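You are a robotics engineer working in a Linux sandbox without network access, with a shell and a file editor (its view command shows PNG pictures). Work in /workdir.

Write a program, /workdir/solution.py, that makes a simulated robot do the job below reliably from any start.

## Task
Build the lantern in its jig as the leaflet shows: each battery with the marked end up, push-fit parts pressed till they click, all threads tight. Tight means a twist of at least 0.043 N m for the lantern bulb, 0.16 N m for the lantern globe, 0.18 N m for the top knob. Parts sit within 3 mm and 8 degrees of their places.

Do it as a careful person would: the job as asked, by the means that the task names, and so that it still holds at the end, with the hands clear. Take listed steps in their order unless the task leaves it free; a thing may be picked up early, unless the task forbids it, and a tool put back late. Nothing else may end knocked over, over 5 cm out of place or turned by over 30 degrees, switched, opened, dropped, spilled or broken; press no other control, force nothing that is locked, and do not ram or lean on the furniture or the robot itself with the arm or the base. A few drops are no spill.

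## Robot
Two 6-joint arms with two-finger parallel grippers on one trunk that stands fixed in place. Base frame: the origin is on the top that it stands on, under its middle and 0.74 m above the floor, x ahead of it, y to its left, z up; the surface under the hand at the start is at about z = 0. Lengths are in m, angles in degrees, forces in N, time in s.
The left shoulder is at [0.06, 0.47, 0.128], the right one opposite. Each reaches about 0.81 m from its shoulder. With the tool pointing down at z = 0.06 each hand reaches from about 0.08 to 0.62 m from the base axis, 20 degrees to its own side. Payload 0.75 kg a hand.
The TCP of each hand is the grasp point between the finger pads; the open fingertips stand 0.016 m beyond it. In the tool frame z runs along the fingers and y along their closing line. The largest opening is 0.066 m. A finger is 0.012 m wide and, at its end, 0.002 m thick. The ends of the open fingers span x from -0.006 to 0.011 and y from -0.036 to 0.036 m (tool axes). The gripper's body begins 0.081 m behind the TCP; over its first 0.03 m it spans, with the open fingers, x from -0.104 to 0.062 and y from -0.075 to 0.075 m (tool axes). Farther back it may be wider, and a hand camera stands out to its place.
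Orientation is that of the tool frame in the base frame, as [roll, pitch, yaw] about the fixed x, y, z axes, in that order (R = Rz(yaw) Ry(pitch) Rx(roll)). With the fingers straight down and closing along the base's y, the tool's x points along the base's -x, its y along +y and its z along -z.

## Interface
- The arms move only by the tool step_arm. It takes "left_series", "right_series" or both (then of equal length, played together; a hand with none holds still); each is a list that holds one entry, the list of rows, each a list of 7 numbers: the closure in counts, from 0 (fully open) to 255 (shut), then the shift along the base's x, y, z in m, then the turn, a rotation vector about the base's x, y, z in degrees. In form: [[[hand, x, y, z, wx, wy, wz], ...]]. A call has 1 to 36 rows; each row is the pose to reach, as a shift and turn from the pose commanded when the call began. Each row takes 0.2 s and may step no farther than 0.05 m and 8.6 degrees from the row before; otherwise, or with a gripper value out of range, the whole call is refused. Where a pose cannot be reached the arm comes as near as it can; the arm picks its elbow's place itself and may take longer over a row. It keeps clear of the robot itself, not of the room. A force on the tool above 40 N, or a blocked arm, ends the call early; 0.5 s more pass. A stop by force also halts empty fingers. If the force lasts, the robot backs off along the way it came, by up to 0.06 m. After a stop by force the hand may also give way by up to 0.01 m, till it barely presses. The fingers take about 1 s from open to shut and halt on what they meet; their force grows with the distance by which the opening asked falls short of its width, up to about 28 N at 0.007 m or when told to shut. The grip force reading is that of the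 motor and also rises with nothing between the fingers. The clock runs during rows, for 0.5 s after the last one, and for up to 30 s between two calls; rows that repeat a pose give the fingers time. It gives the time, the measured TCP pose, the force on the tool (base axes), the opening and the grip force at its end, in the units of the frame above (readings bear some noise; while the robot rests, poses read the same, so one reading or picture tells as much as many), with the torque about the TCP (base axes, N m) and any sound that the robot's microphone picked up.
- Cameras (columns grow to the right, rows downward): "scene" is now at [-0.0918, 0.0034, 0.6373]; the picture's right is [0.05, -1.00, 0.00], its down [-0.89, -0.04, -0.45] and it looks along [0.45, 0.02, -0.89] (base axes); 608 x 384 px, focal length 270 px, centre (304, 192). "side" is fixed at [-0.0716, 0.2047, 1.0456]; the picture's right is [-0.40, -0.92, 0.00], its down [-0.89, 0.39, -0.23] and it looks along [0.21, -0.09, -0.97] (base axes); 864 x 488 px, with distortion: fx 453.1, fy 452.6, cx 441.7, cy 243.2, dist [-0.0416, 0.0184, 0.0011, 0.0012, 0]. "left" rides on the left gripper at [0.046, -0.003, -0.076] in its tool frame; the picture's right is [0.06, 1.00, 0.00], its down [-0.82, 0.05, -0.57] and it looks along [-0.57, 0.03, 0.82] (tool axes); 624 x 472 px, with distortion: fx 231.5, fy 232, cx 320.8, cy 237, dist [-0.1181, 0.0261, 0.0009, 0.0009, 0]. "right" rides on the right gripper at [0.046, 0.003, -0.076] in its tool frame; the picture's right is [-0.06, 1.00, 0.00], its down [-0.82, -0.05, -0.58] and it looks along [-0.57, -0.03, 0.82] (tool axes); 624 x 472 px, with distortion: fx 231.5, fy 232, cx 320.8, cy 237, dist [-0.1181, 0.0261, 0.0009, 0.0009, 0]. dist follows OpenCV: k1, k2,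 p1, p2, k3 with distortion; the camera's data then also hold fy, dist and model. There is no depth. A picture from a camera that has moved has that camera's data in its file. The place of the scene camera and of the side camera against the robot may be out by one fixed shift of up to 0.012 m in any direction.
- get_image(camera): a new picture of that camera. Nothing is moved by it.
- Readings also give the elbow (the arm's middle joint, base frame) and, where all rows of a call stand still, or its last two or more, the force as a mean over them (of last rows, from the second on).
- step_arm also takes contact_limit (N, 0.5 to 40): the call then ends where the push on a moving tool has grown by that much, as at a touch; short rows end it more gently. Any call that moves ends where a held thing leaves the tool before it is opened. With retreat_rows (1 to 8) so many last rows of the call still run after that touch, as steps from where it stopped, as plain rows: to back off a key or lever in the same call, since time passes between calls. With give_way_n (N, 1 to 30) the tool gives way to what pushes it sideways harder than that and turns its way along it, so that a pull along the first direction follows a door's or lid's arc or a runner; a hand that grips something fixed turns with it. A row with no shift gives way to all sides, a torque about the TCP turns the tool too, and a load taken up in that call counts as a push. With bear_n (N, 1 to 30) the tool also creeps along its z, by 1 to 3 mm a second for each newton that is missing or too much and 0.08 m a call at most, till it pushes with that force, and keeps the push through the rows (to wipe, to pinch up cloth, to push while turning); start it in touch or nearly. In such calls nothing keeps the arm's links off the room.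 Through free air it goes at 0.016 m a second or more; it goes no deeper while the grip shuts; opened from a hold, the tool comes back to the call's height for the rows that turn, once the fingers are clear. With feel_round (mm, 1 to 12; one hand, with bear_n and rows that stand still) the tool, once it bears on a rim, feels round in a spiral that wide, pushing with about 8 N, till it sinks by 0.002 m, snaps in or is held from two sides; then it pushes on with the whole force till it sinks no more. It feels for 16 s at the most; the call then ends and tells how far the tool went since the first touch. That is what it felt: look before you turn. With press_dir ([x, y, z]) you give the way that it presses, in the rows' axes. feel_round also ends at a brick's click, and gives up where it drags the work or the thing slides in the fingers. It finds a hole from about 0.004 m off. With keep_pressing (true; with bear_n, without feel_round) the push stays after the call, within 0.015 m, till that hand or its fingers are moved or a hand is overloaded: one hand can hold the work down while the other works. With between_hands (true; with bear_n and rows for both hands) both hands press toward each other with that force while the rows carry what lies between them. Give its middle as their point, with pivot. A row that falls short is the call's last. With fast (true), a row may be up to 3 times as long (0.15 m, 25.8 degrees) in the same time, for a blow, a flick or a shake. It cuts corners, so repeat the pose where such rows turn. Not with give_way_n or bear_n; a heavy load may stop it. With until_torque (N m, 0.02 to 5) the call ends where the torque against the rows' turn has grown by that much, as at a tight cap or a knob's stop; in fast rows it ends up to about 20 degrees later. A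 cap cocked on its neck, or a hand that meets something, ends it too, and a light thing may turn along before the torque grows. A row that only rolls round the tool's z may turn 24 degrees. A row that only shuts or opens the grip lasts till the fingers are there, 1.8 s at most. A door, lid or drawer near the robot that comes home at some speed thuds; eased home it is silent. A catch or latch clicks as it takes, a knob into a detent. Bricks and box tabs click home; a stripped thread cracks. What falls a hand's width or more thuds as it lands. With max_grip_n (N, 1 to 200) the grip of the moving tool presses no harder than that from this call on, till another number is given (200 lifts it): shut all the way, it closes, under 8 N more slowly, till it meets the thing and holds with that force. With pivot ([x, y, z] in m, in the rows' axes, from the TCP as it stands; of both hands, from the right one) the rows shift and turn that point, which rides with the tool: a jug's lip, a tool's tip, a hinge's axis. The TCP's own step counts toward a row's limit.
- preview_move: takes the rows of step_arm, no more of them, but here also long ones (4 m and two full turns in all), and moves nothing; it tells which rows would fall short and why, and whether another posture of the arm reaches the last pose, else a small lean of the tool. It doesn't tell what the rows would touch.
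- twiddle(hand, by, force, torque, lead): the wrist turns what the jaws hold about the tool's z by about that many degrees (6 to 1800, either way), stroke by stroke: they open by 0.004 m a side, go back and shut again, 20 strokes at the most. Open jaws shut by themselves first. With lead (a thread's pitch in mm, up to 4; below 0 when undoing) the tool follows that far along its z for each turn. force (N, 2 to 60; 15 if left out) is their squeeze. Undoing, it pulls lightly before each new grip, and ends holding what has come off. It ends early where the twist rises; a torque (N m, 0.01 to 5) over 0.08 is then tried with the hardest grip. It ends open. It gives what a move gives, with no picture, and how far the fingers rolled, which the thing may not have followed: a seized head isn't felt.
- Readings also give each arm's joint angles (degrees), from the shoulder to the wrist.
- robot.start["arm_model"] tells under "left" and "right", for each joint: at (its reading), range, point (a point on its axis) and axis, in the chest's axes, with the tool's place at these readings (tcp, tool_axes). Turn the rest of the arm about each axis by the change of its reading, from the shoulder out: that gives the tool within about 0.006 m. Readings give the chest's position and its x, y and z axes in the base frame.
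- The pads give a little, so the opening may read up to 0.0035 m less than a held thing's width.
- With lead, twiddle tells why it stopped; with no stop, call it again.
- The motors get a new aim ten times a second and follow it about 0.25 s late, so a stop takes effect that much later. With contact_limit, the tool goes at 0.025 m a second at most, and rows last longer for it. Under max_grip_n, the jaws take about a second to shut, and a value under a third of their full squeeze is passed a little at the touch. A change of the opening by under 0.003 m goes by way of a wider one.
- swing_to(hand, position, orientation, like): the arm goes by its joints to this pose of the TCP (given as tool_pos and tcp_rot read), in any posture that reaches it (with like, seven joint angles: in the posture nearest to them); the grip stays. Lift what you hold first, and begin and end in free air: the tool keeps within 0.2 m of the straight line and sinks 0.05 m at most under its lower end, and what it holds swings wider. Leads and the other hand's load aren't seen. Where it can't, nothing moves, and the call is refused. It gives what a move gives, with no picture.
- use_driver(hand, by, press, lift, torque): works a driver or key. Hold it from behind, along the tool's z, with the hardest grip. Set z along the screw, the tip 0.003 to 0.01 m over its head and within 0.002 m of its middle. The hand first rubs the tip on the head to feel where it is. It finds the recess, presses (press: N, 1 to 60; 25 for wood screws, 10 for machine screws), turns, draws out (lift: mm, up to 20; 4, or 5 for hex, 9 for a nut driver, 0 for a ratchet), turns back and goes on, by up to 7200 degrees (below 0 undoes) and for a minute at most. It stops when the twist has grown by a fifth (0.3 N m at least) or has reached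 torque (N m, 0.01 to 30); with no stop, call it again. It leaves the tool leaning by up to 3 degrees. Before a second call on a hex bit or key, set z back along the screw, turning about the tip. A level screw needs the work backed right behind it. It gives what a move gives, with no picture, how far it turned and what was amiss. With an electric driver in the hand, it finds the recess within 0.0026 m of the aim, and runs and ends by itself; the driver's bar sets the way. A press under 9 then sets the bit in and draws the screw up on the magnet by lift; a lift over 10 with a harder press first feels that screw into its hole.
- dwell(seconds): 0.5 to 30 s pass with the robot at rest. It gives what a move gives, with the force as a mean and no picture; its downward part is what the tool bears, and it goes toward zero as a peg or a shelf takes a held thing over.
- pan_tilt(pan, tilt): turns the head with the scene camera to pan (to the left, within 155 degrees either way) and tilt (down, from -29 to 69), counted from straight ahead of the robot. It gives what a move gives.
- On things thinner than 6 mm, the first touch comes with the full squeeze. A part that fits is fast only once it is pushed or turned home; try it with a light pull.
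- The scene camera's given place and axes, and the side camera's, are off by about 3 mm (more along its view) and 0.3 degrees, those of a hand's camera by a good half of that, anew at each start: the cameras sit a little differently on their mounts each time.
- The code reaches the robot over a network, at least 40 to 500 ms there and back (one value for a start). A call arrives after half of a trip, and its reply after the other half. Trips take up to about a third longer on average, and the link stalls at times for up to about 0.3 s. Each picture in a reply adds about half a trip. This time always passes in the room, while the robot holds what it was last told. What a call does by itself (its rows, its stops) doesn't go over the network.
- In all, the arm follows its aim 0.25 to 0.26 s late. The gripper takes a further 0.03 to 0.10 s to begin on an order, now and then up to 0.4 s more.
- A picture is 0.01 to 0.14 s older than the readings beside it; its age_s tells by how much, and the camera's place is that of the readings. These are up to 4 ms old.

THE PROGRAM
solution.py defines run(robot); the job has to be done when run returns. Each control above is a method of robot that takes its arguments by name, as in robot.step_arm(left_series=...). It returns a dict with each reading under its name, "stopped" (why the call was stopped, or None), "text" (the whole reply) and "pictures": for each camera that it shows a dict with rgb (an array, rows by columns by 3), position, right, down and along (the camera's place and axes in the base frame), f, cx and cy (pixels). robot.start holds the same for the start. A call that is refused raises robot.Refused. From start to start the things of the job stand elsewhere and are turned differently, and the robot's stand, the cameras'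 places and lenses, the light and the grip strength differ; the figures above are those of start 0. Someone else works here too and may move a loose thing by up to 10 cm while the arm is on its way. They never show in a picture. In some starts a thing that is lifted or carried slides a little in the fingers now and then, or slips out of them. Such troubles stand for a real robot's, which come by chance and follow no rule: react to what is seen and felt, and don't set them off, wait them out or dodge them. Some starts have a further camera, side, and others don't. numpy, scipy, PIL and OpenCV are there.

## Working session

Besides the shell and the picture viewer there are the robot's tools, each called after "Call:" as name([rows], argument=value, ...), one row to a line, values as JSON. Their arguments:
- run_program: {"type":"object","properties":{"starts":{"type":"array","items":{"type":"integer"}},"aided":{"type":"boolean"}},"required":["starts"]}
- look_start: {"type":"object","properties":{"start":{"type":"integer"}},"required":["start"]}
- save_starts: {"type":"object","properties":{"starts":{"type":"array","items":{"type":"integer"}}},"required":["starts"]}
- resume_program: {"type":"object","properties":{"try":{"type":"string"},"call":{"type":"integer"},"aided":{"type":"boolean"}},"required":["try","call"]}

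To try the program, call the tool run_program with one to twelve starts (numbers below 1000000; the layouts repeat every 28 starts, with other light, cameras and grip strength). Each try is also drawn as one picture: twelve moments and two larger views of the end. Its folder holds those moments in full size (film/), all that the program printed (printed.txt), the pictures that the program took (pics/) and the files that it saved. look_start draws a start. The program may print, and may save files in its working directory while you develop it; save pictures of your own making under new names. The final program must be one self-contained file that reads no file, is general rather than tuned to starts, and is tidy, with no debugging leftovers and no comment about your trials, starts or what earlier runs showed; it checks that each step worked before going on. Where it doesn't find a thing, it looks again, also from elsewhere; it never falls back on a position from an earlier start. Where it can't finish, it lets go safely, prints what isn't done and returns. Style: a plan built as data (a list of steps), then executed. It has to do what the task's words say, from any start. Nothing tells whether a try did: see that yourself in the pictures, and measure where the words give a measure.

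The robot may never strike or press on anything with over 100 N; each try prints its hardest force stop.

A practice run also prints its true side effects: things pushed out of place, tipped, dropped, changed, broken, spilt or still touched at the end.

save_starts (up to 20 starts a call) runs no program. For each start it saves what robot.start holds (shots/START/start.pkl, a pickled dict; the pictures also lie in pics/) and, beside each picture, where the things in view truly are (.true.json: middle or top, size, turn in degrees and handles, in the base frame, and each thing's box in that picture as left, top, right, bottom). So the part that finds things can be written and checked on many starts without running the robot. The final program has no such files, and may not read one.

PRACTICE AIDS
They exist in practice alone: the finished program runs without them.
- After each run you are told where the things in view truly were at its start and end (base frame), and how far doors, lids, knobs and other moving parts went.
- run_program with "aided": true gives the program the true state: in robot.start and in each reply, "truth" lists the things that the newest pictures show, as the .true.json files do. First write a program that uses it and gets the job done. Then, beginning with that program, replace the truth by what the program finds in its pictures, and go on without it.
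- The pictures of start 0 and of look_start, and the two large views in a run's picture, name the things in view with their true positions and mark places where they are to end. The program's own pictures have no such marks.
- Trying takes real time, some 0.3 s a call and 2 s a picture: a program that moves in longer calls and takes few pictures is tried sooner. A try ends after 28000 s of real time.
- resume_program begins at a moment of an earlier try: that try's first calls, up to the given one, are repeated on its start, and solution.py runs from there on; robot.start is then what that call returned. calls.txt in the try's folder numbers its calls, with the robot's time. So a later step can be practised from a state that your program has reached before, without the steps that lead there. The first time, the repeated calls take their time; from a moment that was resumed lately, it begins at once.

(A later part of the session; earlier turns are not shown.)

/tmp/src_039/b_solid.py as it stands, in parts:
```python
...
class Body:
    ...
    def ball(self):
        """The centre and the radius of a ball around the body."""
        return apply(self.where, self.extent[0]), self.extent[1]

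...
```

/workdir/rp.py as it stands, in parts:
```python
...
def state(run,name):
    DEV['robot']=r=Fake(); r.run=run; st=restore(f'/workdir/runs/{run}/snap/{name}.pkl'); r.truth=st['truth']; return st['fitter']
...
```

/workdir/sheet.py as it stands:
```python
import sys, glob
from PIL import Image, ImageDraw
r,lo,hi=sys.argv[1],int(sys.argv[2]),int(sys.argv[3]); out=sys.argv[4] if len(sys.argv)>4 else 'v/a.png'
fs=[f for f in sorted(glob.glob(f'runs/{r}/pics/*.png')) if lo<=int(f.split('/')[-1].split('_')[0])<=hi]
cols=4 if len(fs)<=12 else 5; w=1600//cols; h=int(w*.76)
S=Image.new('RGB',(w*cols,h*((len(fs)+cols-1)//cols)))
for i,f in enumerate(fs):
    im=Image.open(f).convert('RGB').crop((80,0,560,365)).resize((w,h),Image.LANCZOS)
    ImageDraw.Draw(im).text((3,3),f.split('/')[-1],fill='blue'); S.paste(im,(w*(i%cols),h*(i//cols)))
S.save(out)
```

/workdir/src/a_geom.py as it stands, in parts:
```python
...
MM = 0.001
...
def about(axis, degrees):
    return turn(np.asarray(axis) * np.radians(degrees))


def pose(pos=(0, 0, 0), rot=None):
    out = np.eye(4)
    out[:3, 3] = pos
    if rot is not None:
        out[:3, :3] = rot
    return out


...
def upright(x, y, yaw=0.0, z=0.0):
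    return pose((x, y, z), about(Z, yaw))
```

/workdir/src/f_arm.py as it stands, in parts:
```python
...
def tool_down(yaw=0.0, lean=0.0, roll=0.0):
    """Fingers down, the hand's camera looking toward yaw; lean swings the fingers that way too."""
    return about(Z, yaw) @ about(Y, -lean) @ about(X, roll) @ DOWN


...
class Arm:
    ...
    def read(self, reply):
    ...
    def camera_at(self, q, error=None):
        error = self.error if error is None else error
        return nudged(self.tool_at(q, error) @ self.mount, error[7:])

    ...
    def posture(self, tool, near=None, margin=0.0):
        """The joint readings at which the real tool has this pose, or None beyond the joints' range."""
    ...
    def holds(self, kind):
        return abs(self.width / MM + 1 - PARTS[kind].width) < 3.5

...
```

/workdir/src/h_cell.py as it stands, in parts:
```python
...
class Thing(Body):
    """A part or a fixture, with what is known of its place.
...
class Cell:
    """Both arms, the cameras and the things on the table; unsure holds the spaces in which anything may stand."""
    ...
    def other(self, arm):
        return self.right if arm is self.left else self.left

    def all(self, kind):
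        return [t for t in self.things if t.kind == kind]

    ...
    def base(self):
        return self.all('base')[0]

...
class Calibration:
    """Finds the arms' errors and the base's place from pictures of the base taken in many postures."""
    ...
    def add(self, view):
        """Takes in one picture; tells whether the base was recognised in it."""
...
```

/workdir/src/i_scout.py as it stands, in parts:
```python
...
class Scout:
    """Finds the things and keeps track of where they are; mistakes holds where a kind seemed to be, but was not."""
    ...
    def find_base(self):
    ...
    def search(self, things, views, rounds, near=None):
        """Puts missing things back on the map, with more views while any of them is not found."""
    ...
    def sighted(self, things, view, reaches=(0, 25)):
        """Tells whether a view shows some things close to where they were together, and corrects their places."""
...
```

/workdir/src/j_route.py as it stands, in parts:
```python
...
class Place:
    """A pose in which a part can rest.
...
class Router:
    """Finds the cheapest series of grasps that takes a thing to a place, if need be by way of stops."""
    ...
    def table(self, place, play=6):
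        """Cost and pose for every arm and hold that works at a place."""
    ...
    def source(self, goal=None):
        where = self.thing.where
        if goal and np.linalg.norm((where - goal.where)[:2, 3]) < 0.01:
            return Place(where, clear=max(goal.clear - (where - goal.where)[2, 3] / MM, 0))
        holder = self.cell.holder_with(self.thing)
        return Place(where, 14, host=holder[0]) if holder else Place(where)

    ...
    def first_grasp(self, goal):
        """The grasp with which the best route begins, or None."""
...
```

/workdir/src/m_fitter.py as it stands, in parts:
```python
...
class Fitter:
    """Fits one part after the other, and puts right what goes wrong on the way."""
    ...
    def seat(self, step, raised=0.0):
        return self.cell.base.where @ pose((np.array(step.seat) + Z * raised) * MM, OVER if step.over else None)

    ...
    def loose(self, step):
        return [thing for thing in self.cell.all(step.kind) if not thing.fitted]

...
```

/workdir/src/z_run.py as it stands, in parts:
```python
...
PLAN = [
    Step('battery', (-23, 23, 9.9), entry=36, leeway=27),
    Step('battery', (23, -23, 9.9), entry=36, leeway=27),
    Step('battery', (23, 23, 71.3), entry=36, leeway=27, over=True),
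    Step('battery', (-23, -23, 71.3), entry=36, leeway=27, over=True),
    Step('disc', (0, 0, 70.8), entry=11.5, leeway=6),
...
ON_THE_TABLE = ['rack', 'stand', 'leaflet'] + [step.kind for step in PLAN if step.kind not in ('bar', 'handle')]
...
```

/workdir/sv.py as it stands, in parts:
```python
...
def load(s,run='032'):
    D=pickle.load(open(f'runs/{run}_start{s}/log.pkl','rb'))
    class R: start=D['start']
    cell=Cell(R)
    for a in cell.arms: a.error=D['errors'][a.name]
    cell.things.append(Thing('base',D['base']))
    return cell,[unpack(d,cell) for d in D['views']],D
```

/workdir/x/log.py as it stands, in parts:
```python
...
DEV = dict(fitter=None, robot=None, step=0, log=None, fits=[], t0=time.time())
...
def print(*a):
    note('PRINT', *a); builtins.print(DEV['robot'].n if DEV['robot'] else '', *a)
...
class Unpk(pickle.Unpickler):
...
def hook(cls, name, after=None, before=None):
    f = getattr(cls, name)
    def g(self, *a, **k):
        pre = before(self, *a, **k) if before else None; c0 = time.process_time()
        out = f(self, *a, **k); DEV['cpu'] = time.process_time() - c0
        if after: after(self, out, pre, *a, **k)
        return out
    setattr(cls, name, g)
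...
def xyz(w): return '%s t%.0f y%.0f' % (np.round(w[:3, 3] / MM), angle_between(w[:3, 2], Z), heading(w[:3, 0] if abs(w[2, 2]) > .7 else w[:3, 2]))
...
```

View /workdir/v/a.png

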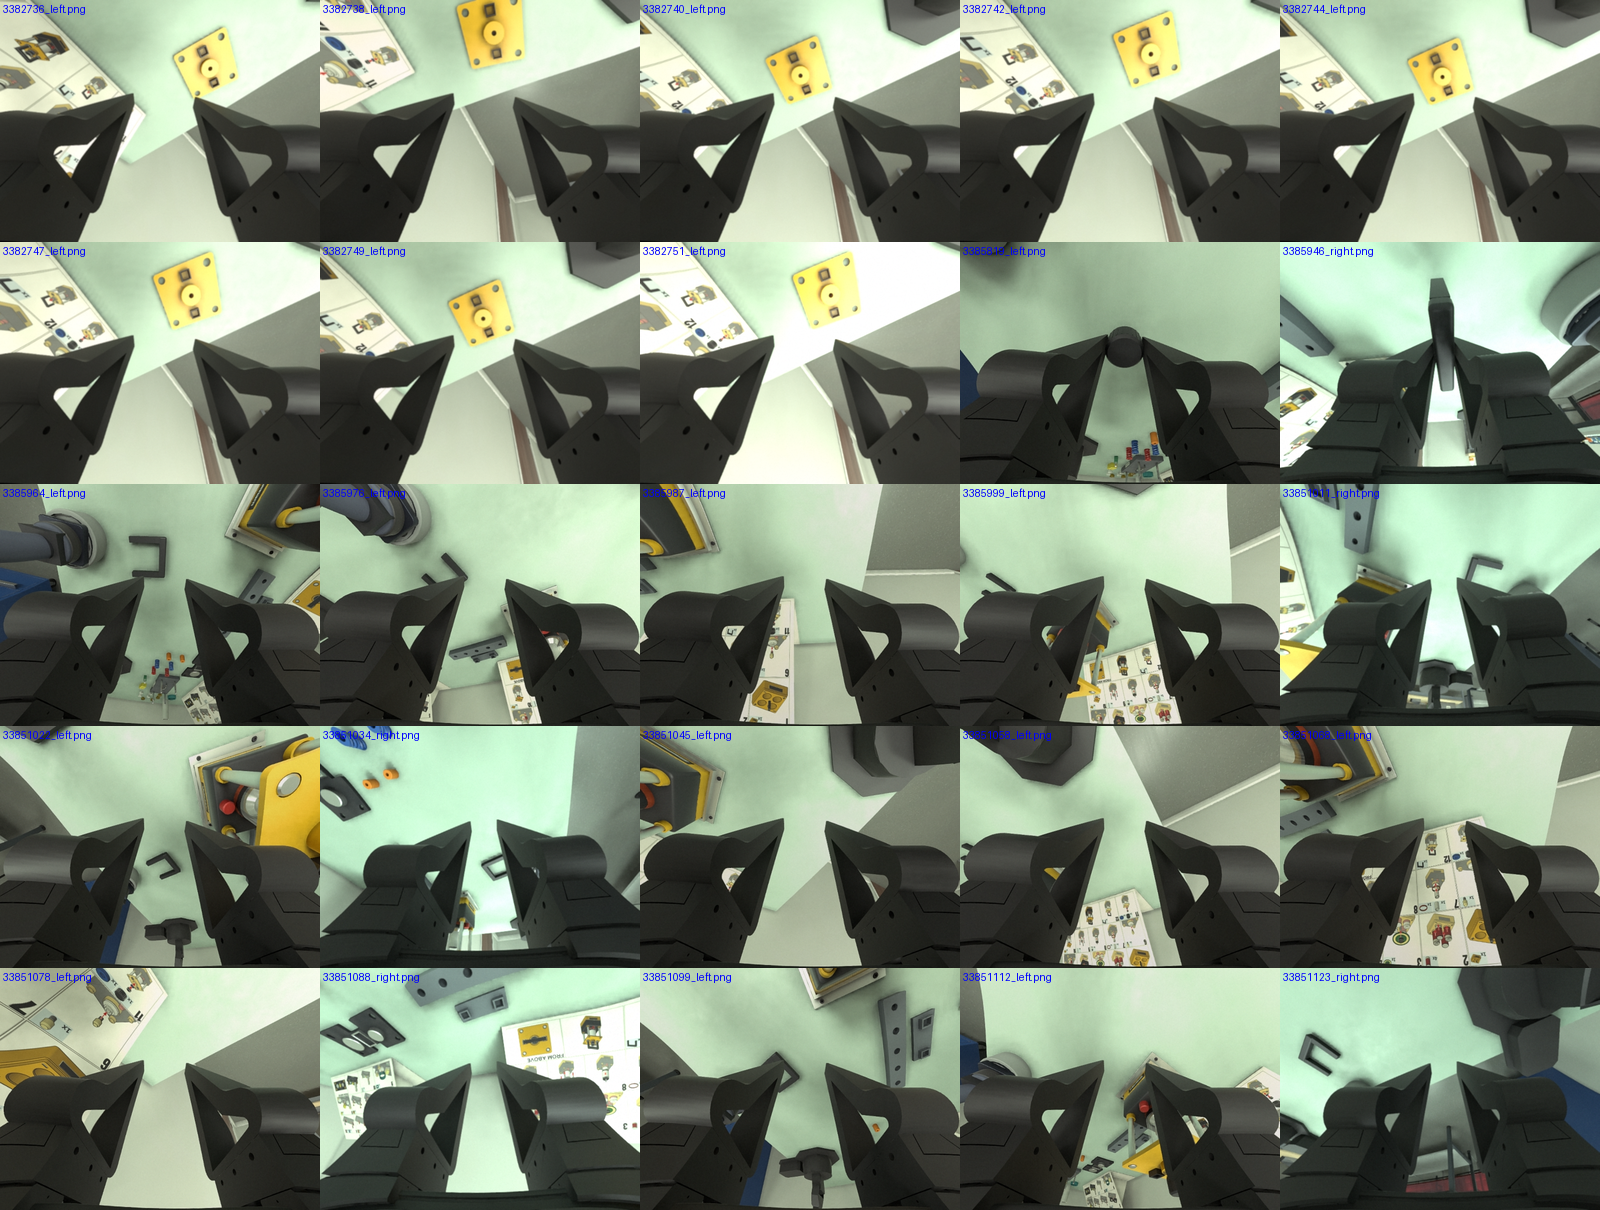

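```bash
cd /workdir && grep -h "LEG handle" runs/04[4-9]_*/log.txt | cut -c1-140 | grep -v SEAT; echo; grep -h "LEG handle" runs/04[4-9]_*/log.txt | grep SEAT | awk '{print $4,$8}' | sort | uniq -c; python3 sheet.py 050_start3385 933 957; python3 - <<'E'
import json,glob
for s in range(28):
    T={}
    for f in glob.glob(f'shots/{s}/pics/*.true.json'):
        for t in json.load(open(f))['things']: T[t['name']]=t
    print(s,[(k[-6:],[round(1000*x) for x in t['centre'][:2]],round(t['yaw'])) for k,t in T.items() if any(w in k for w in('handle','tub ','leaflet','hood')) or k.endswith('tub')])
E
sed -n '878,896p' runs/050_start3385/calls.txt | tr '\n' ';'
```

```text
 840 LEG handle right hold 2 lean 30 cost 4.1 [487.  -6.   4.] t0 y-1 -> [190.   0.   0.] t0 y0 cpu 1
 875 LEG handle right hold 2 lean 30 cost 4.1 [487.  -6.   4.] t0 y-1 -> [190.   0.   0.] t0 y0 cpu 1

      2 left 0
      5 right 52
     20 right 60
0 [('n hood', [311, 433], 146)]
1 [('n hood', [486, 415], -173)]
2 [('n hood', [368, 437], -76)]
3 [('n hood', [493, 430], -31)]
4 [('n hood', [432, 409], 175)]
5 [('n hood', [440, 442], -54)]
6 [('n hood', [475, 420], -7)]
7 [('n hood', [441, 425], 172)]
8 [('n hood', [507, 412], 167)]
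9 [('n hood', [422, 418], -25)]
10 [('n hood', [464, 416], -99)]
11 [('n hood', [564, 479], 49)]
12 [('n hood', [553, 419], -77)]
13 [('n hood', [437, 438], 179)]
14 [('n hood', [496, 434], -113)]
15 [('n hood', [467, 444], 18)]
16 [('n hood', [493, 436], -163)]
17 [('n hood', [433, 411], 21)]
18 [('n hood', [520, 425], -114)]
19 [('n hood', [451, 433], -82)]
20 [('n hood', [395, 425], -90)]
21 [('n hood', [508, 443], 38)]
22 [('n hood', [443, 521], -95)]
23 [('n hood', [543, 432], 133)]
24 [('n hood', [516, 446], 23)]
25 [('n hood', [407, 507], -173)]
26 [('n hood', [499, 446], -85)]
27 [('n hood', [443, 433], 74)]
878 1427.0 s step_arm;879 1428.2 s step_arm;880 1429.5 s step_arm;881 1430.7 s step_arm;882 1432.0 s step_arm;883 1433.4 s step_arm;884 1434.7 s step_arm;885 1436.3 s step_arm;886 1437.8 s step_arm;887 1438.2 s get_image;888 1441.6 s step_arm;889 1441.9 s get_image;890 1443.5 s step_arm;891 1444.6 s step_arm;892 1445.8 s step_arm;893 1446.8 s step_arm;894 1448.4 s step_arm;895 1450.0 s step_arm;896 1450.4 s get_image;
```

View /workdir/v/a.png

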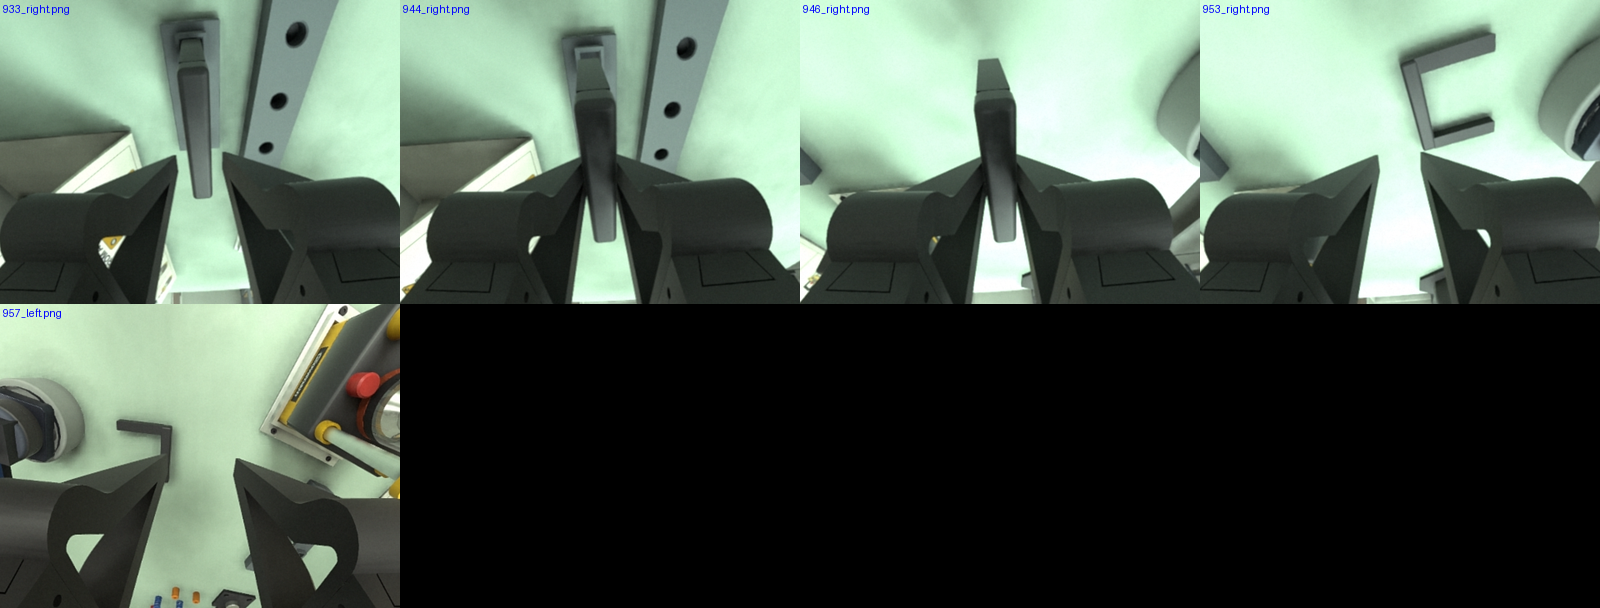

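```bash
cd /workdir; nproc; for f in $(grep -l "LEG handle.*190" runs/04[4-9]_*/log.txt); do echo $f; grep -A12 "LEG handle.*190" $f | cut -c1-170; done; cat > t_hood.py <<'E'
from rp import *
import glob
run=[f.split('/')[1] for f in glob.glob('runs/04[4-9]_*/log.txt') if '-> [190.   0.   0.] t0 y0' in open(f).read() and 'LEG handle right hold 2' in open(f).read()][-1]
F=state(run,'step16'); c=F.cell; print(run,[(t.kind,xyz(t.where)) for t in c.things if not t.fitted])
h=c.all('hood')[0]; step=PLAN[16]
goal=Place(F.seat(step),step.entry,step.clear,c.base)
R=Router(c,h); sh=lambda T:{(a.name,R.holds[n].lean):round(v[0],1) for (a,n),v in T.items()}
print('goal',sh(R.table(goal,2.5)))
for x,y,yaw in [(443,521,-95),(352,502,-99),(352,502,-9),(352,502,-54),(300,502,-99),(260,480,-99)]:
    h.where=upright(x*MM,y*MM,yaw); g=R.first_grasp(goal); print(x,y,yaw,sh(R.table(R.source(goal))), g and (g.hold.lean,round(g.cost,1),g.last))
E
python3 t_hood.py
```

```text
2
runs/045_start39/log.txt
 840 LEG handle right hold 2 lean 30 cost 4.1 [487.  -6.   4.] t0 y-1 -> [190.   0.   0.] t0 y0 cpu 1
 843  sighted stand True [-0.4 -0.   0.4][ 0.  -0.1  0.2] a0.82/84
 843  sighted handle True [-0.5 -2.7  0.6][-1.2  0.4 -0.2] a0.65/59
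 852  hold [-0.7 -0.  -0.6] [ 1.9 -0.6 -1. ]  a0.85/49 w 12.9
 854  hold [-1.  -0.1 -0.2] [ 1.8 -0.8 -0.9]  a0.84/50 a0.80/50 a0.53/55 a0.43/58 w 12.9
 857  aligned [-1.6  0.7  3.6] F [-0.6  1.4  3.1]
 859  lower True [ 1.1  0.5 -0.1] lags 0.1:1N 1.3:2N 
 862  sighted handle True [-0.9  2.4  0.2][-0.  -0.1 -0.2] a0.91/57
 862 LEG handle left hold 0 lean 0 cost 1.0 [189.   2.   0.] t0 y180 -> SEAT cpu 0
 865  sighted handle True [ 1.1 -1.5 -0. ][ 0.3 -0.1  0.3] a0.86/64
 873  hold [1.1 0.6 0.9] [-0.1 -0.4 -0.3]  a0.79/24 a0.75/56 a0.81/26 a0.70/23 w 12.9
 875  hold [1.2 0.6 0.7] [-0.1 -0.  -0.3]  a0.62/21 a0.62/50 a0.65/51 a0.59/22 w 12.9
 879  hold [0.4 0.7 1.3] [-0.6  1.9 -0.2]  a0.79/52 a0.69/22 a0.84/19 a0.65/18 w 12.9
runs/049_start2251/log.txt
 875 LEG handle right hold 2 lean 30 cost 4.1 [487.  -6.   4.] t0 y-1 -> [190.   0.   0.] t0 y0 cpu 1
 878  sighted stand True [-0.9 -0.7  0.5][-0.  -0.1  0.1] a0.83/82
 878  sighted handle True [ 0.4 -2.   0.6][-1.7 -0.3 -0.1] a0.81/56
 884  hold [-0.4  0.  -1.8] [ 0.2 -0.9 -0.2]  a0.90/51 w 12.7
 886  hold [-0.5 -0.  -1.5] [ 0.1 -1.1 -0.1]  a0.90/51 w 12.7
 887  aligned [-0.4  0.4  4.5] F [0.6 0.9 2.9]
 890  lower True [-1.4 -1.4 -1.5] lags 1.4:3N 1.8:2N 1.5:2N 
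 893  sighted handle True [-2.4 -1.3  0.3][-0.  -0.2 -0. ] a0.91/53
 893 LEG handle left hold 0 lean 0 cost 1.0 [188.  -1.   0.] t0 y180 -> SEAT cpu 0
 896  sighted handle True [ 1.7 -1.7  0. ][ 0.7 -0.1  0.3] a0.89/64
 902  hold [2.5 0.8 0.5] [ 0.4 -0.2 -0.5]  a0.76/21 a0.81/26 a0.85/55 a0.66/24 w 12.7
 904  hold [0.  0.8 0.4] [ 0.4 -0.4 -0.4]  a0.72/21 a0.68/47 a0.62/48 a0.59/21 w 12.7
 908  hold [2.7 0.7 4.4] [ 0.4  0.4 -0.4] SLID a0.74/19 a0.86/22 a0.84/19 a0.53/19 w 12.7
045_start39 [('base', '[344. 166.   0.] t0 y1'), ('hood', '[562. 483.  -0.] t0 y139'), ('rack', '[402. -25.   1.] t0 y12'), ('stand', '[487.  -6.   0.] t0 y179'), ('handle', '[487.  -6.   4.] t0 y179'), ('leaflet', '[533. 158.  -0.] t26 y4'), ('washer', '[243. -82.   0.] t0 y-6'), ('knob', '[308. -18.  -0.] t0 y-1')]
goal {('left', 0): np.float64(0.5), ('left', 15): np.float64(0.6), ('left', 30): np.float64(0.8), ('left', 45): np.float64(1.0), ('left', 52): np.float64(1.1), ('left', 60): np.float64(1.2), ('left', -15): np.float64(0.8), ('left', -38): np.float64(1.1), ('left', -45): np.float64(1.2), ('right', 60): np.float64(1.1)}
443 521 -95 {('left', 0): np.float64(0.5), ('left', 15): np.float64(0.6), ('left', 30): np.float64(1.2), ('left', 45): np.float64(1.9), ('left', 52): np.float64(1.8), ('left', -15): np.float64(0.8), ('left', -38): np.float64(1.0), ('left', -45): np.float64(1.0)} (0, np.float64(1.0), True)
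352 502 -99 {('left', 0): np.float64(0.5), ('left', 15): np.float64(0.6), ('left', 30): np.float64(1.2), ('left', 45): np.float64(1.5), ('left', 52): np.float64(1.7), ('left', -15): np.float64(0.8), ('left', -38): np.float64(1.0), ('left', -45): np.float64(1.0)} (0, np.float64(1.0), True)
352 502 -9 {('left', 0): np.float64(0.6), ('left', 15): np.float64(0.7), ('left', 30): np.float64(0.9), ('left', 45): np.float64(1.1), ('left', 52): np.float64(1.2), ('left', 60): np.float64(1.3), ('left', -15): np.float64(0.8), ('left', -38): np.float64(1.0), ('left', -45): np.float64(1.1)} (0, np.float64(1.1), True)
352 502 -54 {('left', 0): np.float64(0.5), ('left', 15): np.float64(0.7), ('left', 30): np.float64(0.9), ('left', 45): np.float64(1.1), ('left', 52): np.float64(1.2), ('left', 60): np.float64(1.3), ('left', -15): np.float64(0.8), ('left', -38): np.float64(1.0), ('left', -45): np.float64(1.0)} (0, np.float64(1.0), True)
300 502 -99 {('left', 0): np.float64(0.5), ('left', 15): np.float64(0.6), ('left', 30): np.float64(1.3), ('left', -15): np.float64(0.8), ('left', -38): np.float64(1.0), ('left', -45): np.float64(1.0)} (0, np.float64(1.0), True)
260 480 -99 {('left', 0): np.float64(0.5), ('left', 15): np.float64(0.6), ('left', 30): np.float64(6.0), ('left', -15): np.float64(0.8), ('left', -38): np.float64(1.0), ('left', -45): np.float64(1.0)} (0, np.float64(1.0), True)
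```

Call:
save_starts(starts=[3382,3362,3385])

```text
shots/3382: start.pkl, pics/000_scene.true.json, pics/000_right.true.json, pics/000_left.true.json, pics/000_side.true.json
shots/3362: start.pkl, pics/000_scene.true.json, pics/000_right.true.json, pics/000_left.true.json, pics/000_side.true.json
shots/3385: start.pkl, pics/000_scene.true.json, pics/000_right.true.json, pics/000_left.true.json, pics/000_side.true.json
```

```bash
cd /workdir && cat src/i_find.py | sed -n 1,140p; ls runs/050_start3382/pics | grep png | head -40 | tr '\n' ' '; grep -n "class FakeRobot" -A8 geo0.py x/*.py | head -20
```

```text
# ---------------------------------------------------------------- finding things on the table

PITCH = 3 * MM
TABLE = np.stack(np.meshgrid(np.arange(-0.11, 0.68, PITCH), np.arange(-0.4, 0.62, PITCH), indexing='ij'), -1)
GROUND = np.dstack([TABLE, np.zeros(TABLE.shape[:2])])
IN_REACH = (TABLE[..., 0] > -0.04) & (TABLE[..., 0] < 0.64) & (TABLE[..., 1] < 0.58)
LEVELS = np.array([1, 10, 20, 32, 46, 60, 74, 88]) * MM
# A colour, how far its tint and its brightness may stray, and its traits: dark, pale, yellow, red, blue, green.
HUES = (('table', 0.03, 0.3, (0, 0, 0, 0, 0, 0)), ('white', 0.055, 0.35, (0, 1, 0, 0, 0, 0)),
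        ('slate', 0.07, 0.25, (0.8, 0.2, 0, 0, 0, 0)), ('black', 0.09, 0.35, (1, 0, 0, 0, 0, 0)),
        ('yellow', 0.17, 0.5, (0, 0, 1, 0, 0, 0)), ('cream', 0.09, 0.25, (0, 0.5, 0.7, 0, 0, 0)),
        ('red', 0.25, 0.4, (0, 0, 0, 1.3, 0, 0)), ('orange', 0.2, 0.4, (0, 0, 0, 1.3, 0, 0)),
        ('blue', 0.2, 0.4, (0, 0, 0, 0, 1, 0)), ('green', 0.1, 0.3, (0.2, 0, 0, 0, 0, 1)))


def tones_of(rgb):
    """Two tints and the brightness, on a logarithmic scale."""
    return np.log(np.float32(rgb) + 20) @ np.float32([[1, 0, 0.33], [-1, -1, 0.33], [0, 1, 0.33]])


def traits_of(tones):
    odds = []
    for name, tint, brightness, _ in HUES:
        off = (tones - tones_of(PALETTE[COLOUR_ID[name]])) / np.float32([tint, tint, brightness])
        odds.append((1 + np.einsum('...i,...i', off, off) / 8) ** -5.5 / (tint * brightness))
    odds = np.stack(odds, -1)
    return odds @ np.float32([hue[3] for hue in HUES]) / odds.sum(axis=-1, keepdims=True)


LOOKS = traits_of(tones_of(PALETTE))
LOOKS[-3:] = (0.2, 0.6, 0, 0, 0, 0), (0.1, 0.15, 0, 0, 0, 0), (0.6, 0.2, 0, 0, 0, 0)


def uncovered(view, bodies):
    """For every fourth pixel, whether it looks at the table past the robot and past these bodies."""
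    pixels, rays = view.lattice(4)
    covered = (rays[:, 2] > -0.35) | (pixels[:, 1] > view.last_row)
    covered[~covered] = np.isfinite(nearest_hit(view.hands + bodies, view.eye, rays[~covered])[0])
    for centre, radius in view.robot_balls:
        covered |= meet_ball(view.eye, rays, centre, radius)
    return cv2.dilate(np.uint8(covered).reshape(pixels[-1, ::-1] // 4 + 1), np.ones((3, 3))) == 0


def trait_picture(view, known):
    """The traits of every pixel, once the table's local colour has been evened out."""
    if view.traits is None:
        tones, usable = tones_of(view.smooth), uncovered(view, known)
        small, usable = tones[::4, ::4], usable | (usable.sum() < 300)
        table = np.median(small[usable & (small[..., 2] >= np.percentile(small[usable][:, 2], 35))], axis=0)
        for leeway in (0.07, 0.04, 0.03):
            weight = usable * np.exp(-0.5 * (((small - table) / (leeway, leeway, 0.2)) ** 2).sum(axis=-1))
            sums = cv2.GaussianBlur(np.dstack([(small - table) * weight[..., None], weight]), (0, 0), 11)
            table = table + sums[..., :3] / (sums[..., 3:] + 0.003)
        table = cv2.resize(np.float32(table), tuple(map(int, view.size)))
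        view.traits = np.float16(traits_of(tones - table + tones_of(PALETTE[COLOUR_ID['table']])))
    return view.traits


def likeness(body, views, others):
    """How well the colours where a body would show match it (0 to 1), and the number of pixels compared."""
    seen, expected = [np.zeros((0, 6))], [np.zeros((0, 6))]
    for view in views:
        pixels, rays = view.lattice(2)
        depth, colour = nearest_hit([body], view.eye, rays)
        shown = np.flatnonzero(np.isfinite(depth) & (pixels[:, 1] < view.last_row))
        shown = shown[nearest_hit(view.hands + others, view.eye, rays[shown])[0] > depth[shown]]
        seen.append(trait_picture(view, others)[pixels[shown, 1], pixels[shown, 0]])
        expected.append(LOOKS[colour[shown]])
    seen, expected = np.vstack(seen), np.vstack(expected)
    energy = (expected ** 2).sum() + 1e-6
    return (seen * expected).sum() / np.sqrt(energy * ((seen ** 2).sum() + 0.05 * energy)), 4 * len(seen)


def band_as_expected(where, view, others):
    """Whether a view shows a battery's white band at the end where this pose has it; None if it cannot tell.

    The nearer end is compared with the red beside it, for the red fades where the side mirrors the table.
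    """
    eye, width, length = apply(inverse(where), view.eye), PARTS['battery'].width, PARTS['battery'].top
    plus_is_nearer = bool(eye[2] > length / 2 * MM)
    normals = np.array([about(Z, heading(eye) + aside) @ X for aside in np.linspace(-45, 45, 13)])

    def redness(from_end):
        heights = length - from_end if plus_is_nearer else from_end
        local = (width / 2 * normals + Z * heights[:, None, None]) * MM
        facing, points = (unit(eye - local) * normals).sum(axis=-1).ravel(), apply(where, local.reshape(-1, 3))
        distance, pixels = np.linalg.norm(points - view.eye, axis=1), view.project(points)
        free = nearest_hit(view.hands + others, view.eye, unit(points - view.eye))[0] > distance - 1 * MM
        shown = free & view.inside(pixels) & (facing > 0.2) & (distance < 0.2)
        return np.median(tones_of(view.colours(pixels[shown]).clip(0))[:, 0]) if shown.sum() >= 20 else np.nan

    end, beside = redness(np.arange(4.0, 13)), redness(np.arange(19.0, 28))
    if end < min(0.4 * beside, beside - 0.1):
        return plus_is_nearer
    return not plus_is_nearer if end > 0.75 * beside > 0.15 else None


class Chart:
    """The traits seen at several levels over the table, pooled from some views; known bodies are left out."""

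    def __init__(self, views, known):
        self.known = known
        self.sums = np.zeros((len(LEVELS),) + TABLE.shape[:2] + (6,), np.float32)
        self.weights = np.full((len(LEVELS),) + TABLE.shape[:2], 0.01, np.float32)
        for view in views:
            self.add(view)

    def add(self, view):
        usable = np.float32(uncovered(view, self.known))
        halves = [np.ascontiguousarray(half, np.float32) for half in np.split(trait_picture(view, self.known), 2, axis=-1)]
        ground = apply(inverse(view.where), GROUND[::2, ::2])
        for i, level in enumerate(LEVELS):
            local = ground + level * view.where[2, :3]
            sharpness = (view.eye[2] - level) ** 2 / np.maximum((local ** 2).sum(axis=-1), 0.04) ** 2 / 10
            coarse = np.float32(np.dstack([view.image_of(local), sharpness * (local[..., 2] > 0.05)]))
            fine = cv2.warpAffine(coarse, 2 * np.eye(2, 3), TABLE.shape[1::-1], borderMode=cv2.BORDER_REPLICATE)
            pixels = np.ascontiguousarray(fine[..., :2])
            weight = cv2.remap(usable, pixels / 4, None, cv2.INTER_NEAREST) * fine[..., 2]
            self.sums[i] += weight[..., None] * np.dstack([cv2.remap(half, pixels, None, cv2.INTER_LINEAR) for half in halves])
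            self.weights[i] += weight

    @staticmethod
    def patterns(body):
        """For a few levels, the traits expected at the cells round a body, and last the mask of those cells."""
        middle, size = body.ball
        half = int((np.linalg.norm(middle[:2]) + size) / PITCH) + 4
        cells = np.moveaxis(np.mgrid[-half:half + 1, -half:half + 1], 0, -1).reshape(-1, 2) * PITCH
        eyes = [about(Z, 60 * i) @ about(Y, 25 * (i < 6)) @ Z * 0.35 for i in range(7)]
        highest, patterns = np.abs(LEVELS - top_of(body)).argmin(), {}
        for i in {0, highest // 2, highest}:
            points = np.c_[cells, np.full(len(cells), LEVELS[i])]
            close = distance_to(body, points) < 10 * MM
            expected = np.mean([LOOKS[nearest_hit([body], eye, unit(points[close] - eye))[1]] for eye in eyes], axis=0)
            pattern = np.zeros((len(cells), 7), np.float32)
            pattern[close] = np.c_[expected, np.ones(close.sum())]
            patterns[i] = pattern.T.reshape(7, 2 * half + 1, -1)
        return patterns

000_left.png 000_right.png 000_scene.png 000_side.png 001_scene.png 005_left.png 007_left.png 010_left.png 012_left.png 016_left.png 018_left.png 021_left.png 023_left.png 027_right.png 030_right.png 032_right.png 035_right.png 038_right.png 040_right.png 043_right.png 045_right.png 048_right.png 050_right.png 054_left.png 058_right.png 062_left.png 064_left.png 068_right.png 071_right.png 075_left.png 079_right.png 083_left.png 092_left.png 095_left.png 107_left.png 110_left.png 117_left.png 121_left.png 137_left.png 140_left.png geo0.py:86:class FakeRobot:
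geo0.py-87-    def __init__(s,start): s.start=start
geo0.py-88-def mkview(d):
geo0.py-89-    v=View(dict(rgb=d['rgb'],f=d['focal'][0],fy=d['focal'][1],cx=d['centre'][0]+.5,cy=d['centre'][1]+.5,dist=d['dist'],right=X,down=Y,along=Z,position=[0,0,0]))
geo0.py-90-    v.where=d['where']; v.tag=d['tag']; v.d=d
geo0.py-91-    return v
geo0.py-92-def load_log(run,tag=None):
geo0.py-93-    D=pickle.load(open(glob.glob(f'/workdir/runs/{run}*/log.pkl')[0],'rb')); cell=Cell(FakeRobot(D['start']))
geo0.py-94-    for a in cell.arms: a.error=D['errors'][a.name]
```

```bash
cd /workdir && cat > blind.py <<'E'
# offline replay of a final-build run (no snapshots): calibrate and survey from its pictures
from rp import *
import glob
class Rb(Fake):
    def get_image(s,camera):
        d=json.load(open(s.f+'.json')); d['rgb']=cv2.imread(s.f+'.png')[...,::-1]; return dict(pictures={camera:d})
def setup(run,ncal=18,nsur=9):
    n=run.split('start')[1]; r=DEV['robot']=Rb(); r.start=pickle.load(open(f'shots/{n}/start.pkl','rb'))
    F=Fitter(Scout(Cell(r))); c=F.cell; DEV['fitter']=F
    fs_=sorted((int(f.split('/')[-1].split('_')[0]),f[:-4]) for f in glob.glob(f'runs/{run}/pics/*.png'))
    P={k:f for k,f in fs_ if k}
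    def park(a):
        o=10*np.sign(a.link.shoulder[1]); a.q=a.posture(pose(a.link.shoulder*(1,1,0)+about(Z,o)@(0.3,0,0.26),tool_down(o)))
    def look(k,width=None):
        r.f=P[k]; a=getattr(c,P[k].split('_')[-1]); park(c.other(a))
        if width: a.width=width
        return c.look(a)
    r.f=P[1]; base=F.scout.find_base(); c.things.append(base); cal=Calibration(c,base); ks=sorted(P)[1:]
    V=[]
    for k in ks[:ncal]: V.append(look(k)); cal.add(V[-1])
    for v in V: v.where=v.arm.camera_at(v.q)
    V+=[look(k) for k in ks[ncal:ncal+nsur]]
    F.scout.missing=[Thing(k,base.where) for k in ON_THE_TABLE]; F.scout.search(list(F.scout.missing),V,1)
    return F,look,V
E
cat > t_hood.py <<'E'
from blind import *
F,look,V=setup('050_start3382'); c=F.cell; S=F.scout
for s in PLAN[:16]:
    t=F.loose(s)[0]; t.where=F.seat(s); t.fitted=True
h=c.all('hood')[0]; step=PLAN[16]; goal=Place(F.seat(step),step.entry,step.clear,c.base)
R=Router(c,h); sh=lambda T:{(a.name,R.holds[n].lean):round(float(v[0]),1) for (a,n),v in T.items()}
print('goal',sh(R.table(goal,2.5)))
W=[look(k,.05) for k in (730,732,734,736,738,740,742,744,747,749,751)]
print(S.sighted([h],W[0]))
for vs in (W[:3],W[3:5],W[5:7],W[7:9],W[9:]):
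    if h in c.things: c.things.remove(h); S.missing.append(h)
    S.search([h],vs,1,h.ball[0]); print(sh(R.table(R.source(goal))))
E
time python3 t_hood.py 2>&1 | grep -v " cal " | cut -c1-220
```

```text
   0 best rack [389.  -9.   2.] t0 y-13 0.84 cpu 4
   0 best stand [491.  39.   0.] t0 y1 0.87 cpu 3
   0 best disc [ 62. 329.  -0.] t0 y-7 0.92 cpu 0
   0 best cover [398. 365.   0.] t0 y2 0.91 cpu 2
   0 best hood [444. 523.  -1.] t0 y175 0.89 cpu 2
   0 best leaflet [545. 288.  -0.] t26 y0 0.93 cpu 1
   0 best battery [274. 445.  -0.] t0 y-9 0.86 cpu 1
   0 best gasket [226. 277.  -0.] t0 y-1 1.00 cpu 0
   0 best globe [594. -65.   0.] t0 y5 0.92 cpu 0
   0 best washer [121. -19.  -0.] t0 y3 0.95 cpu 0
   0 best knob [ 349. -157.    0.] t0 y0 0.92 cpu 0
   0 best battery [347. 468.  -0.] t1 y4 0.84 cpu 1
   0 best battery [200. 533.   0.] t0 y3 0.80 cpu 1
   0 best battery [242. 129.   0.] t0 y9 0.68 cpu 1
   0 best cone [171. 150.   0.] t0 y2 0.77 cpu 7
   0 best button [244.  -3.   0.] t0 y5 0.97 cpu 0
   0 best bulb [477. 184.  -0.] t0 y2 0.89 cpu 1
   0 best tube [482. 234.   0.] t0 y-7 0.71 cpu 6
goal {('left', 0): 0.5, ('left', 15): 0.7, ('left', 30): 0.8, ('left', 45): 1.0, ('left', 52): 1.1, ('left', 60): 1.2, ('left', -15): 0.8, ('left', -38): 1.1, ('left', -45): 1.2}
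   0  sighted hood False [0. 0. 0.][0. 0. 0.] a0.00/217 [ -4.8 -32.2  -0.1][ 0.  -0.  -3.7] a0.30/218
False
   0 best hood [353. 504.  -1.] t0 y171 0.94 cpu 2
{('left', 0): 0.6, ('left', 15): 0.7, ('left', 30): 0.9, ('left', 45): 1.1, ('left', 52): 1.2, ('left', 60): 1.3, ('left', -15): 0.8, ('left', -38): 1.0, ('left', -45): 1.1}
   0 best hood [353. 504.  -1.] t0 y171 0.94 cpu 2
{('left', 0): 0.6, ('left', 15): 0.7, ('left', 30): 0.9, ('left', 45): 1.1, ('left', 52): 1.2, ('left', 60): 1.3, ('left', -15): 0.8, ('left', -38): 1.0, ('left', -45): 1.1}
   0 best hood [353. 504.  -1.] t0 y171 0.95 cpu 2
{('left', 0): 0.6, ('left', 15): 0.7, ('left', 30): 0.9, ('left', 45): 1.1, ('left', 52): 1.2, ('left', 60): 1.3, ('left', -15): 0.8, ('left', -38): 1.0, ('left', -45): 1.1}
   0 best hood [353. 504.  -1.] t0 y171 0.95 cpu 2
{('left', 0): 0.6, ('left', 15): 0.7, ('left', 30): 0.9, ('left', 45): 1.1, ('left', 52): 1.2, ('left', 60): 1.3, ('left', -15): 0.8, ('left', -38): 1.0, ('left', -45): 1.1}
   0 best hood [354. 504.  -1.] t0 y171 0.89 cpu 2
{('left', 0): 0.6, ('left', 15): 0.7, ('left', 30): 0.9, ('left', 45): 1.1, ('left', 52): 1.2, ('left', 60): 1.3, ('left', -15): 0.8, ('left', -38): 1.0, ('left', -45): 1.1}
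real	1m8.777s
user	1m9.017s
sys	0m1.127s
```

```bash
cd /workdir && python3 sheet.py 050_start3382 690 751; tail -42 runs/050_start3382/calls.txt | tr '\n' ';'; for k in 727 730 732 734 736 738 740 742 744 747 749 751; do python3 -c "import json;d=json.load(open('runs/050_start3382/pics/${k}_left.json'));print($k,d['position'],d['along'])"; done
```

```text
660 933.6 s step_arm;661 933.8 s get_image;662 937.0 s step_arm;663 938.3 s step_arm;664 939.3 s step_arm;665 939.4 s get_image;666 940.8 s step_arm;667 941.9 s step_arm;668 942.9 s step_arm;669 943.7 s step_arm;670 944.6 s step_arm;671 945.4 s step_arm;672 946.2 s step_arm;673 947.1 s step_arm;674 948.4 s step_arm;675 949.9 s step_arm;676 954.2 s step_arm;677 954.3 s get_image;678 956.5 s step_arm;679 961.2 s step_arm;680 961.3 s get_image;681 963.1 s step_arm;682 963.2 s get_image;683 967.7 s step_arm;684 967.8 s get_image;685 971.5 s step_arm;686 971.6 s get_image;687 973.5 s step_arm;688 973.7 s get_image;689 981.3 s step_arm;690 981.4 s get_image;691 983.2 s step_arm;692 983.4 s get_image;693 988.4 s step_arm;694 988.5 s get_image;695 990.4 s step_arm;696 990.5 s get_image;697 995.5 s step_arm;698 995.6 s get_image;699 997.5 s step_arm;700 997.6 s get_image;701 1003.7 s step_arm;727 [0.444, 0.4744, 0.1318] [-0.04, 0.565, -0.8242]
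730 [0.3949, 0.5111, 0.2705] [0.5552, 0.0956, -0.8262]
732 [0.4598, 0.5349, 0.2639] [0.5506, 0.1241, -0.8255]
734 [0.3483, 0.4443, 0.2723] [0.2675, 0.4973, -0.8254]
736 [0.4007, 0.4054, 0.2719] [0.324, 0.4442, -0.8353]
738 [0.378, 0.5102, 0.2736] [0.1732, 0.5193, -0.8368]
740 [0.3166, 0.4511, 0.2691] [0.2619, 0.4893, -0.8319]
742 [0.3899, 0.4593, 0.2696] [0.251, 0.4879, -0.8361]
744 [0.3188, 0.4477, 0.2702] [0.2601, 0.4858, -0.8345]
747 [0.3894, 0.4598, 0.2669] [0.2559, 0.4881, -0.8344]
749 [0.3201, 0.4472, 0.2704] [0.2627, 0.4859, -0.8336]
751 [0.3894, 0.4609, 0.2674] [0.2559, 0.4878, -0.8347]
```

View /workdir/v/a.png

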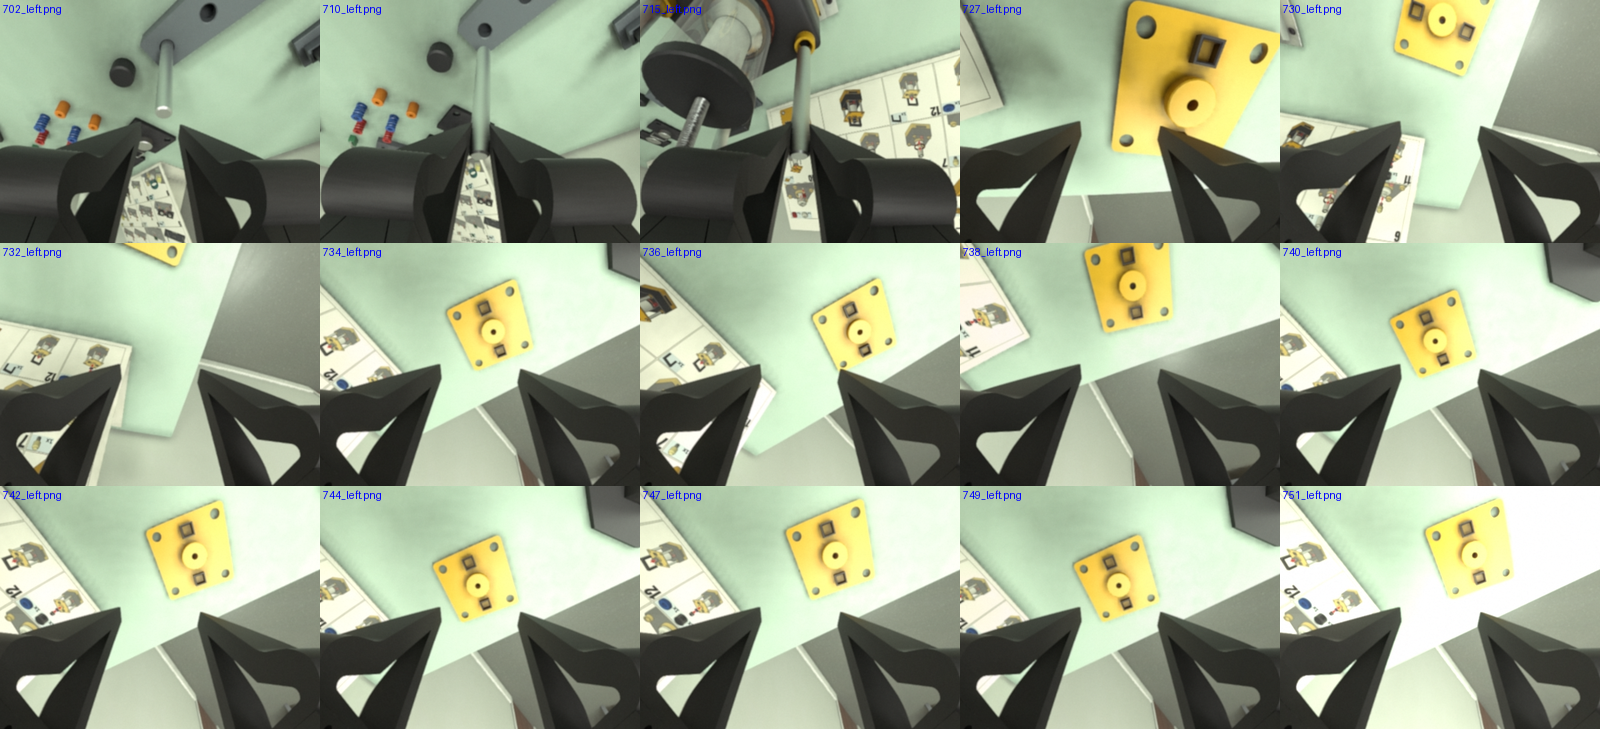

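```bash
cd /workdir && cat > t_hood.py <<'E'
from blind import *
if os.path.exists('/tmp/h.pkl'):
    pass
F,look,V=setup('050_start3382'); c=F.cell; S=F.scout
for s in PLAN[:16]:
    t=F.loose(s)[0]; t.where=F.seat(s); t.fitted=True
h=c.all('hood')[0]; step=PLAN[16]; goal=Place(F.seat(step),step.entry,step.clear,c.base)
R=Router(c,h); sh=lambda T:{(a.name,R.holds[n].lean):round(float(v[0]),1) for (a,n),v in T.items()}
W=[look(k,.05) for k in (727,730,732,734,736,738,740,742,744,747,749,751)]
hook(Scout,'examine',lambda s,o,p,k,w,v: print('    ex',xyz(w),'->','%.2f'%o[0],xyz(o[1])))
print(S.sighted([h],W[0]))
for vs in (W[:3],W[:6],W[6:8],W[8:10],W[10:]):
    if h in c.things: c.things.remove(h); S.missing.append(h)
    S.search([h],vs,1,h.ball[0]); print(len(sh(R.table(R.source(goal)))))
E
time python3 t_hood.py 2>&1 | grep -v " cal " | tail -n +19| cut -c1-220 | head -90
```

```text
   0  sighted hood False [-0.3 -1.4  0.1][-0.1  0.1 -5.2] a0.07/178 [-12.4  -6.    0.1][-0.   0.1  0.6] a0.09/180
False
    ex [382. 500.   0.] t0 y80 -> 0.16 [384. 502.   0.] t0 y81
    ex [376. 503.   0.] t0 y0 -> 0.11 [378. 502.   0.] t0 y2
    ex [382. 503.  18.] t180 y0 -> 0.12 [379. 504.  18.] t180 y2
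    ex [379. 500.  18.] t180 y80 -> 0.06 [378. 500.  18.] t180 y76
   0 best hood None 0.00 cpu 2
9
    ex [355. 503.   0.] t0 y80 -> 0.70 [353. 503.  -1.] t0 y171
    ex [358. 503.   0.] t0 y0 -> 0.70 [354. 504.  -1.] t0 y-9
    ex [355. 503.  18.] t180 y80 -> 0.90 [353. 505.   8.] t179 y-99
   0 best hood [353. 505.   8.] t179 y-99 0.90 cpu 7
0
    ex [352. 503.  18.] t180 y80 -> 0.97 [353. 505.   8.] t179 y81
   0 best hood [353. 505.   8.] t179 y81 0.97 cpu 3
0
    ex [352. 503.  18.] t180 y80 -> 0.97 [353. 505.   8.] t179 y81
   0 best hood [353. 505.   8.] t179 y81 0.97 cpu 3
0
    ex [355. 500.  18.] t180 y80 -> 0.81 [354. 505.   9.] t179 y81
    ex [355. 500.  18.] t180 y0 -> 0.83 [354. 505.   9.] t179 y-9
   0 best hood [354. 505.   9.] t179 y81 0.81 cpu 4
0
real	1m31.944s
user	1m33.423s
sys	0m0.939s
```

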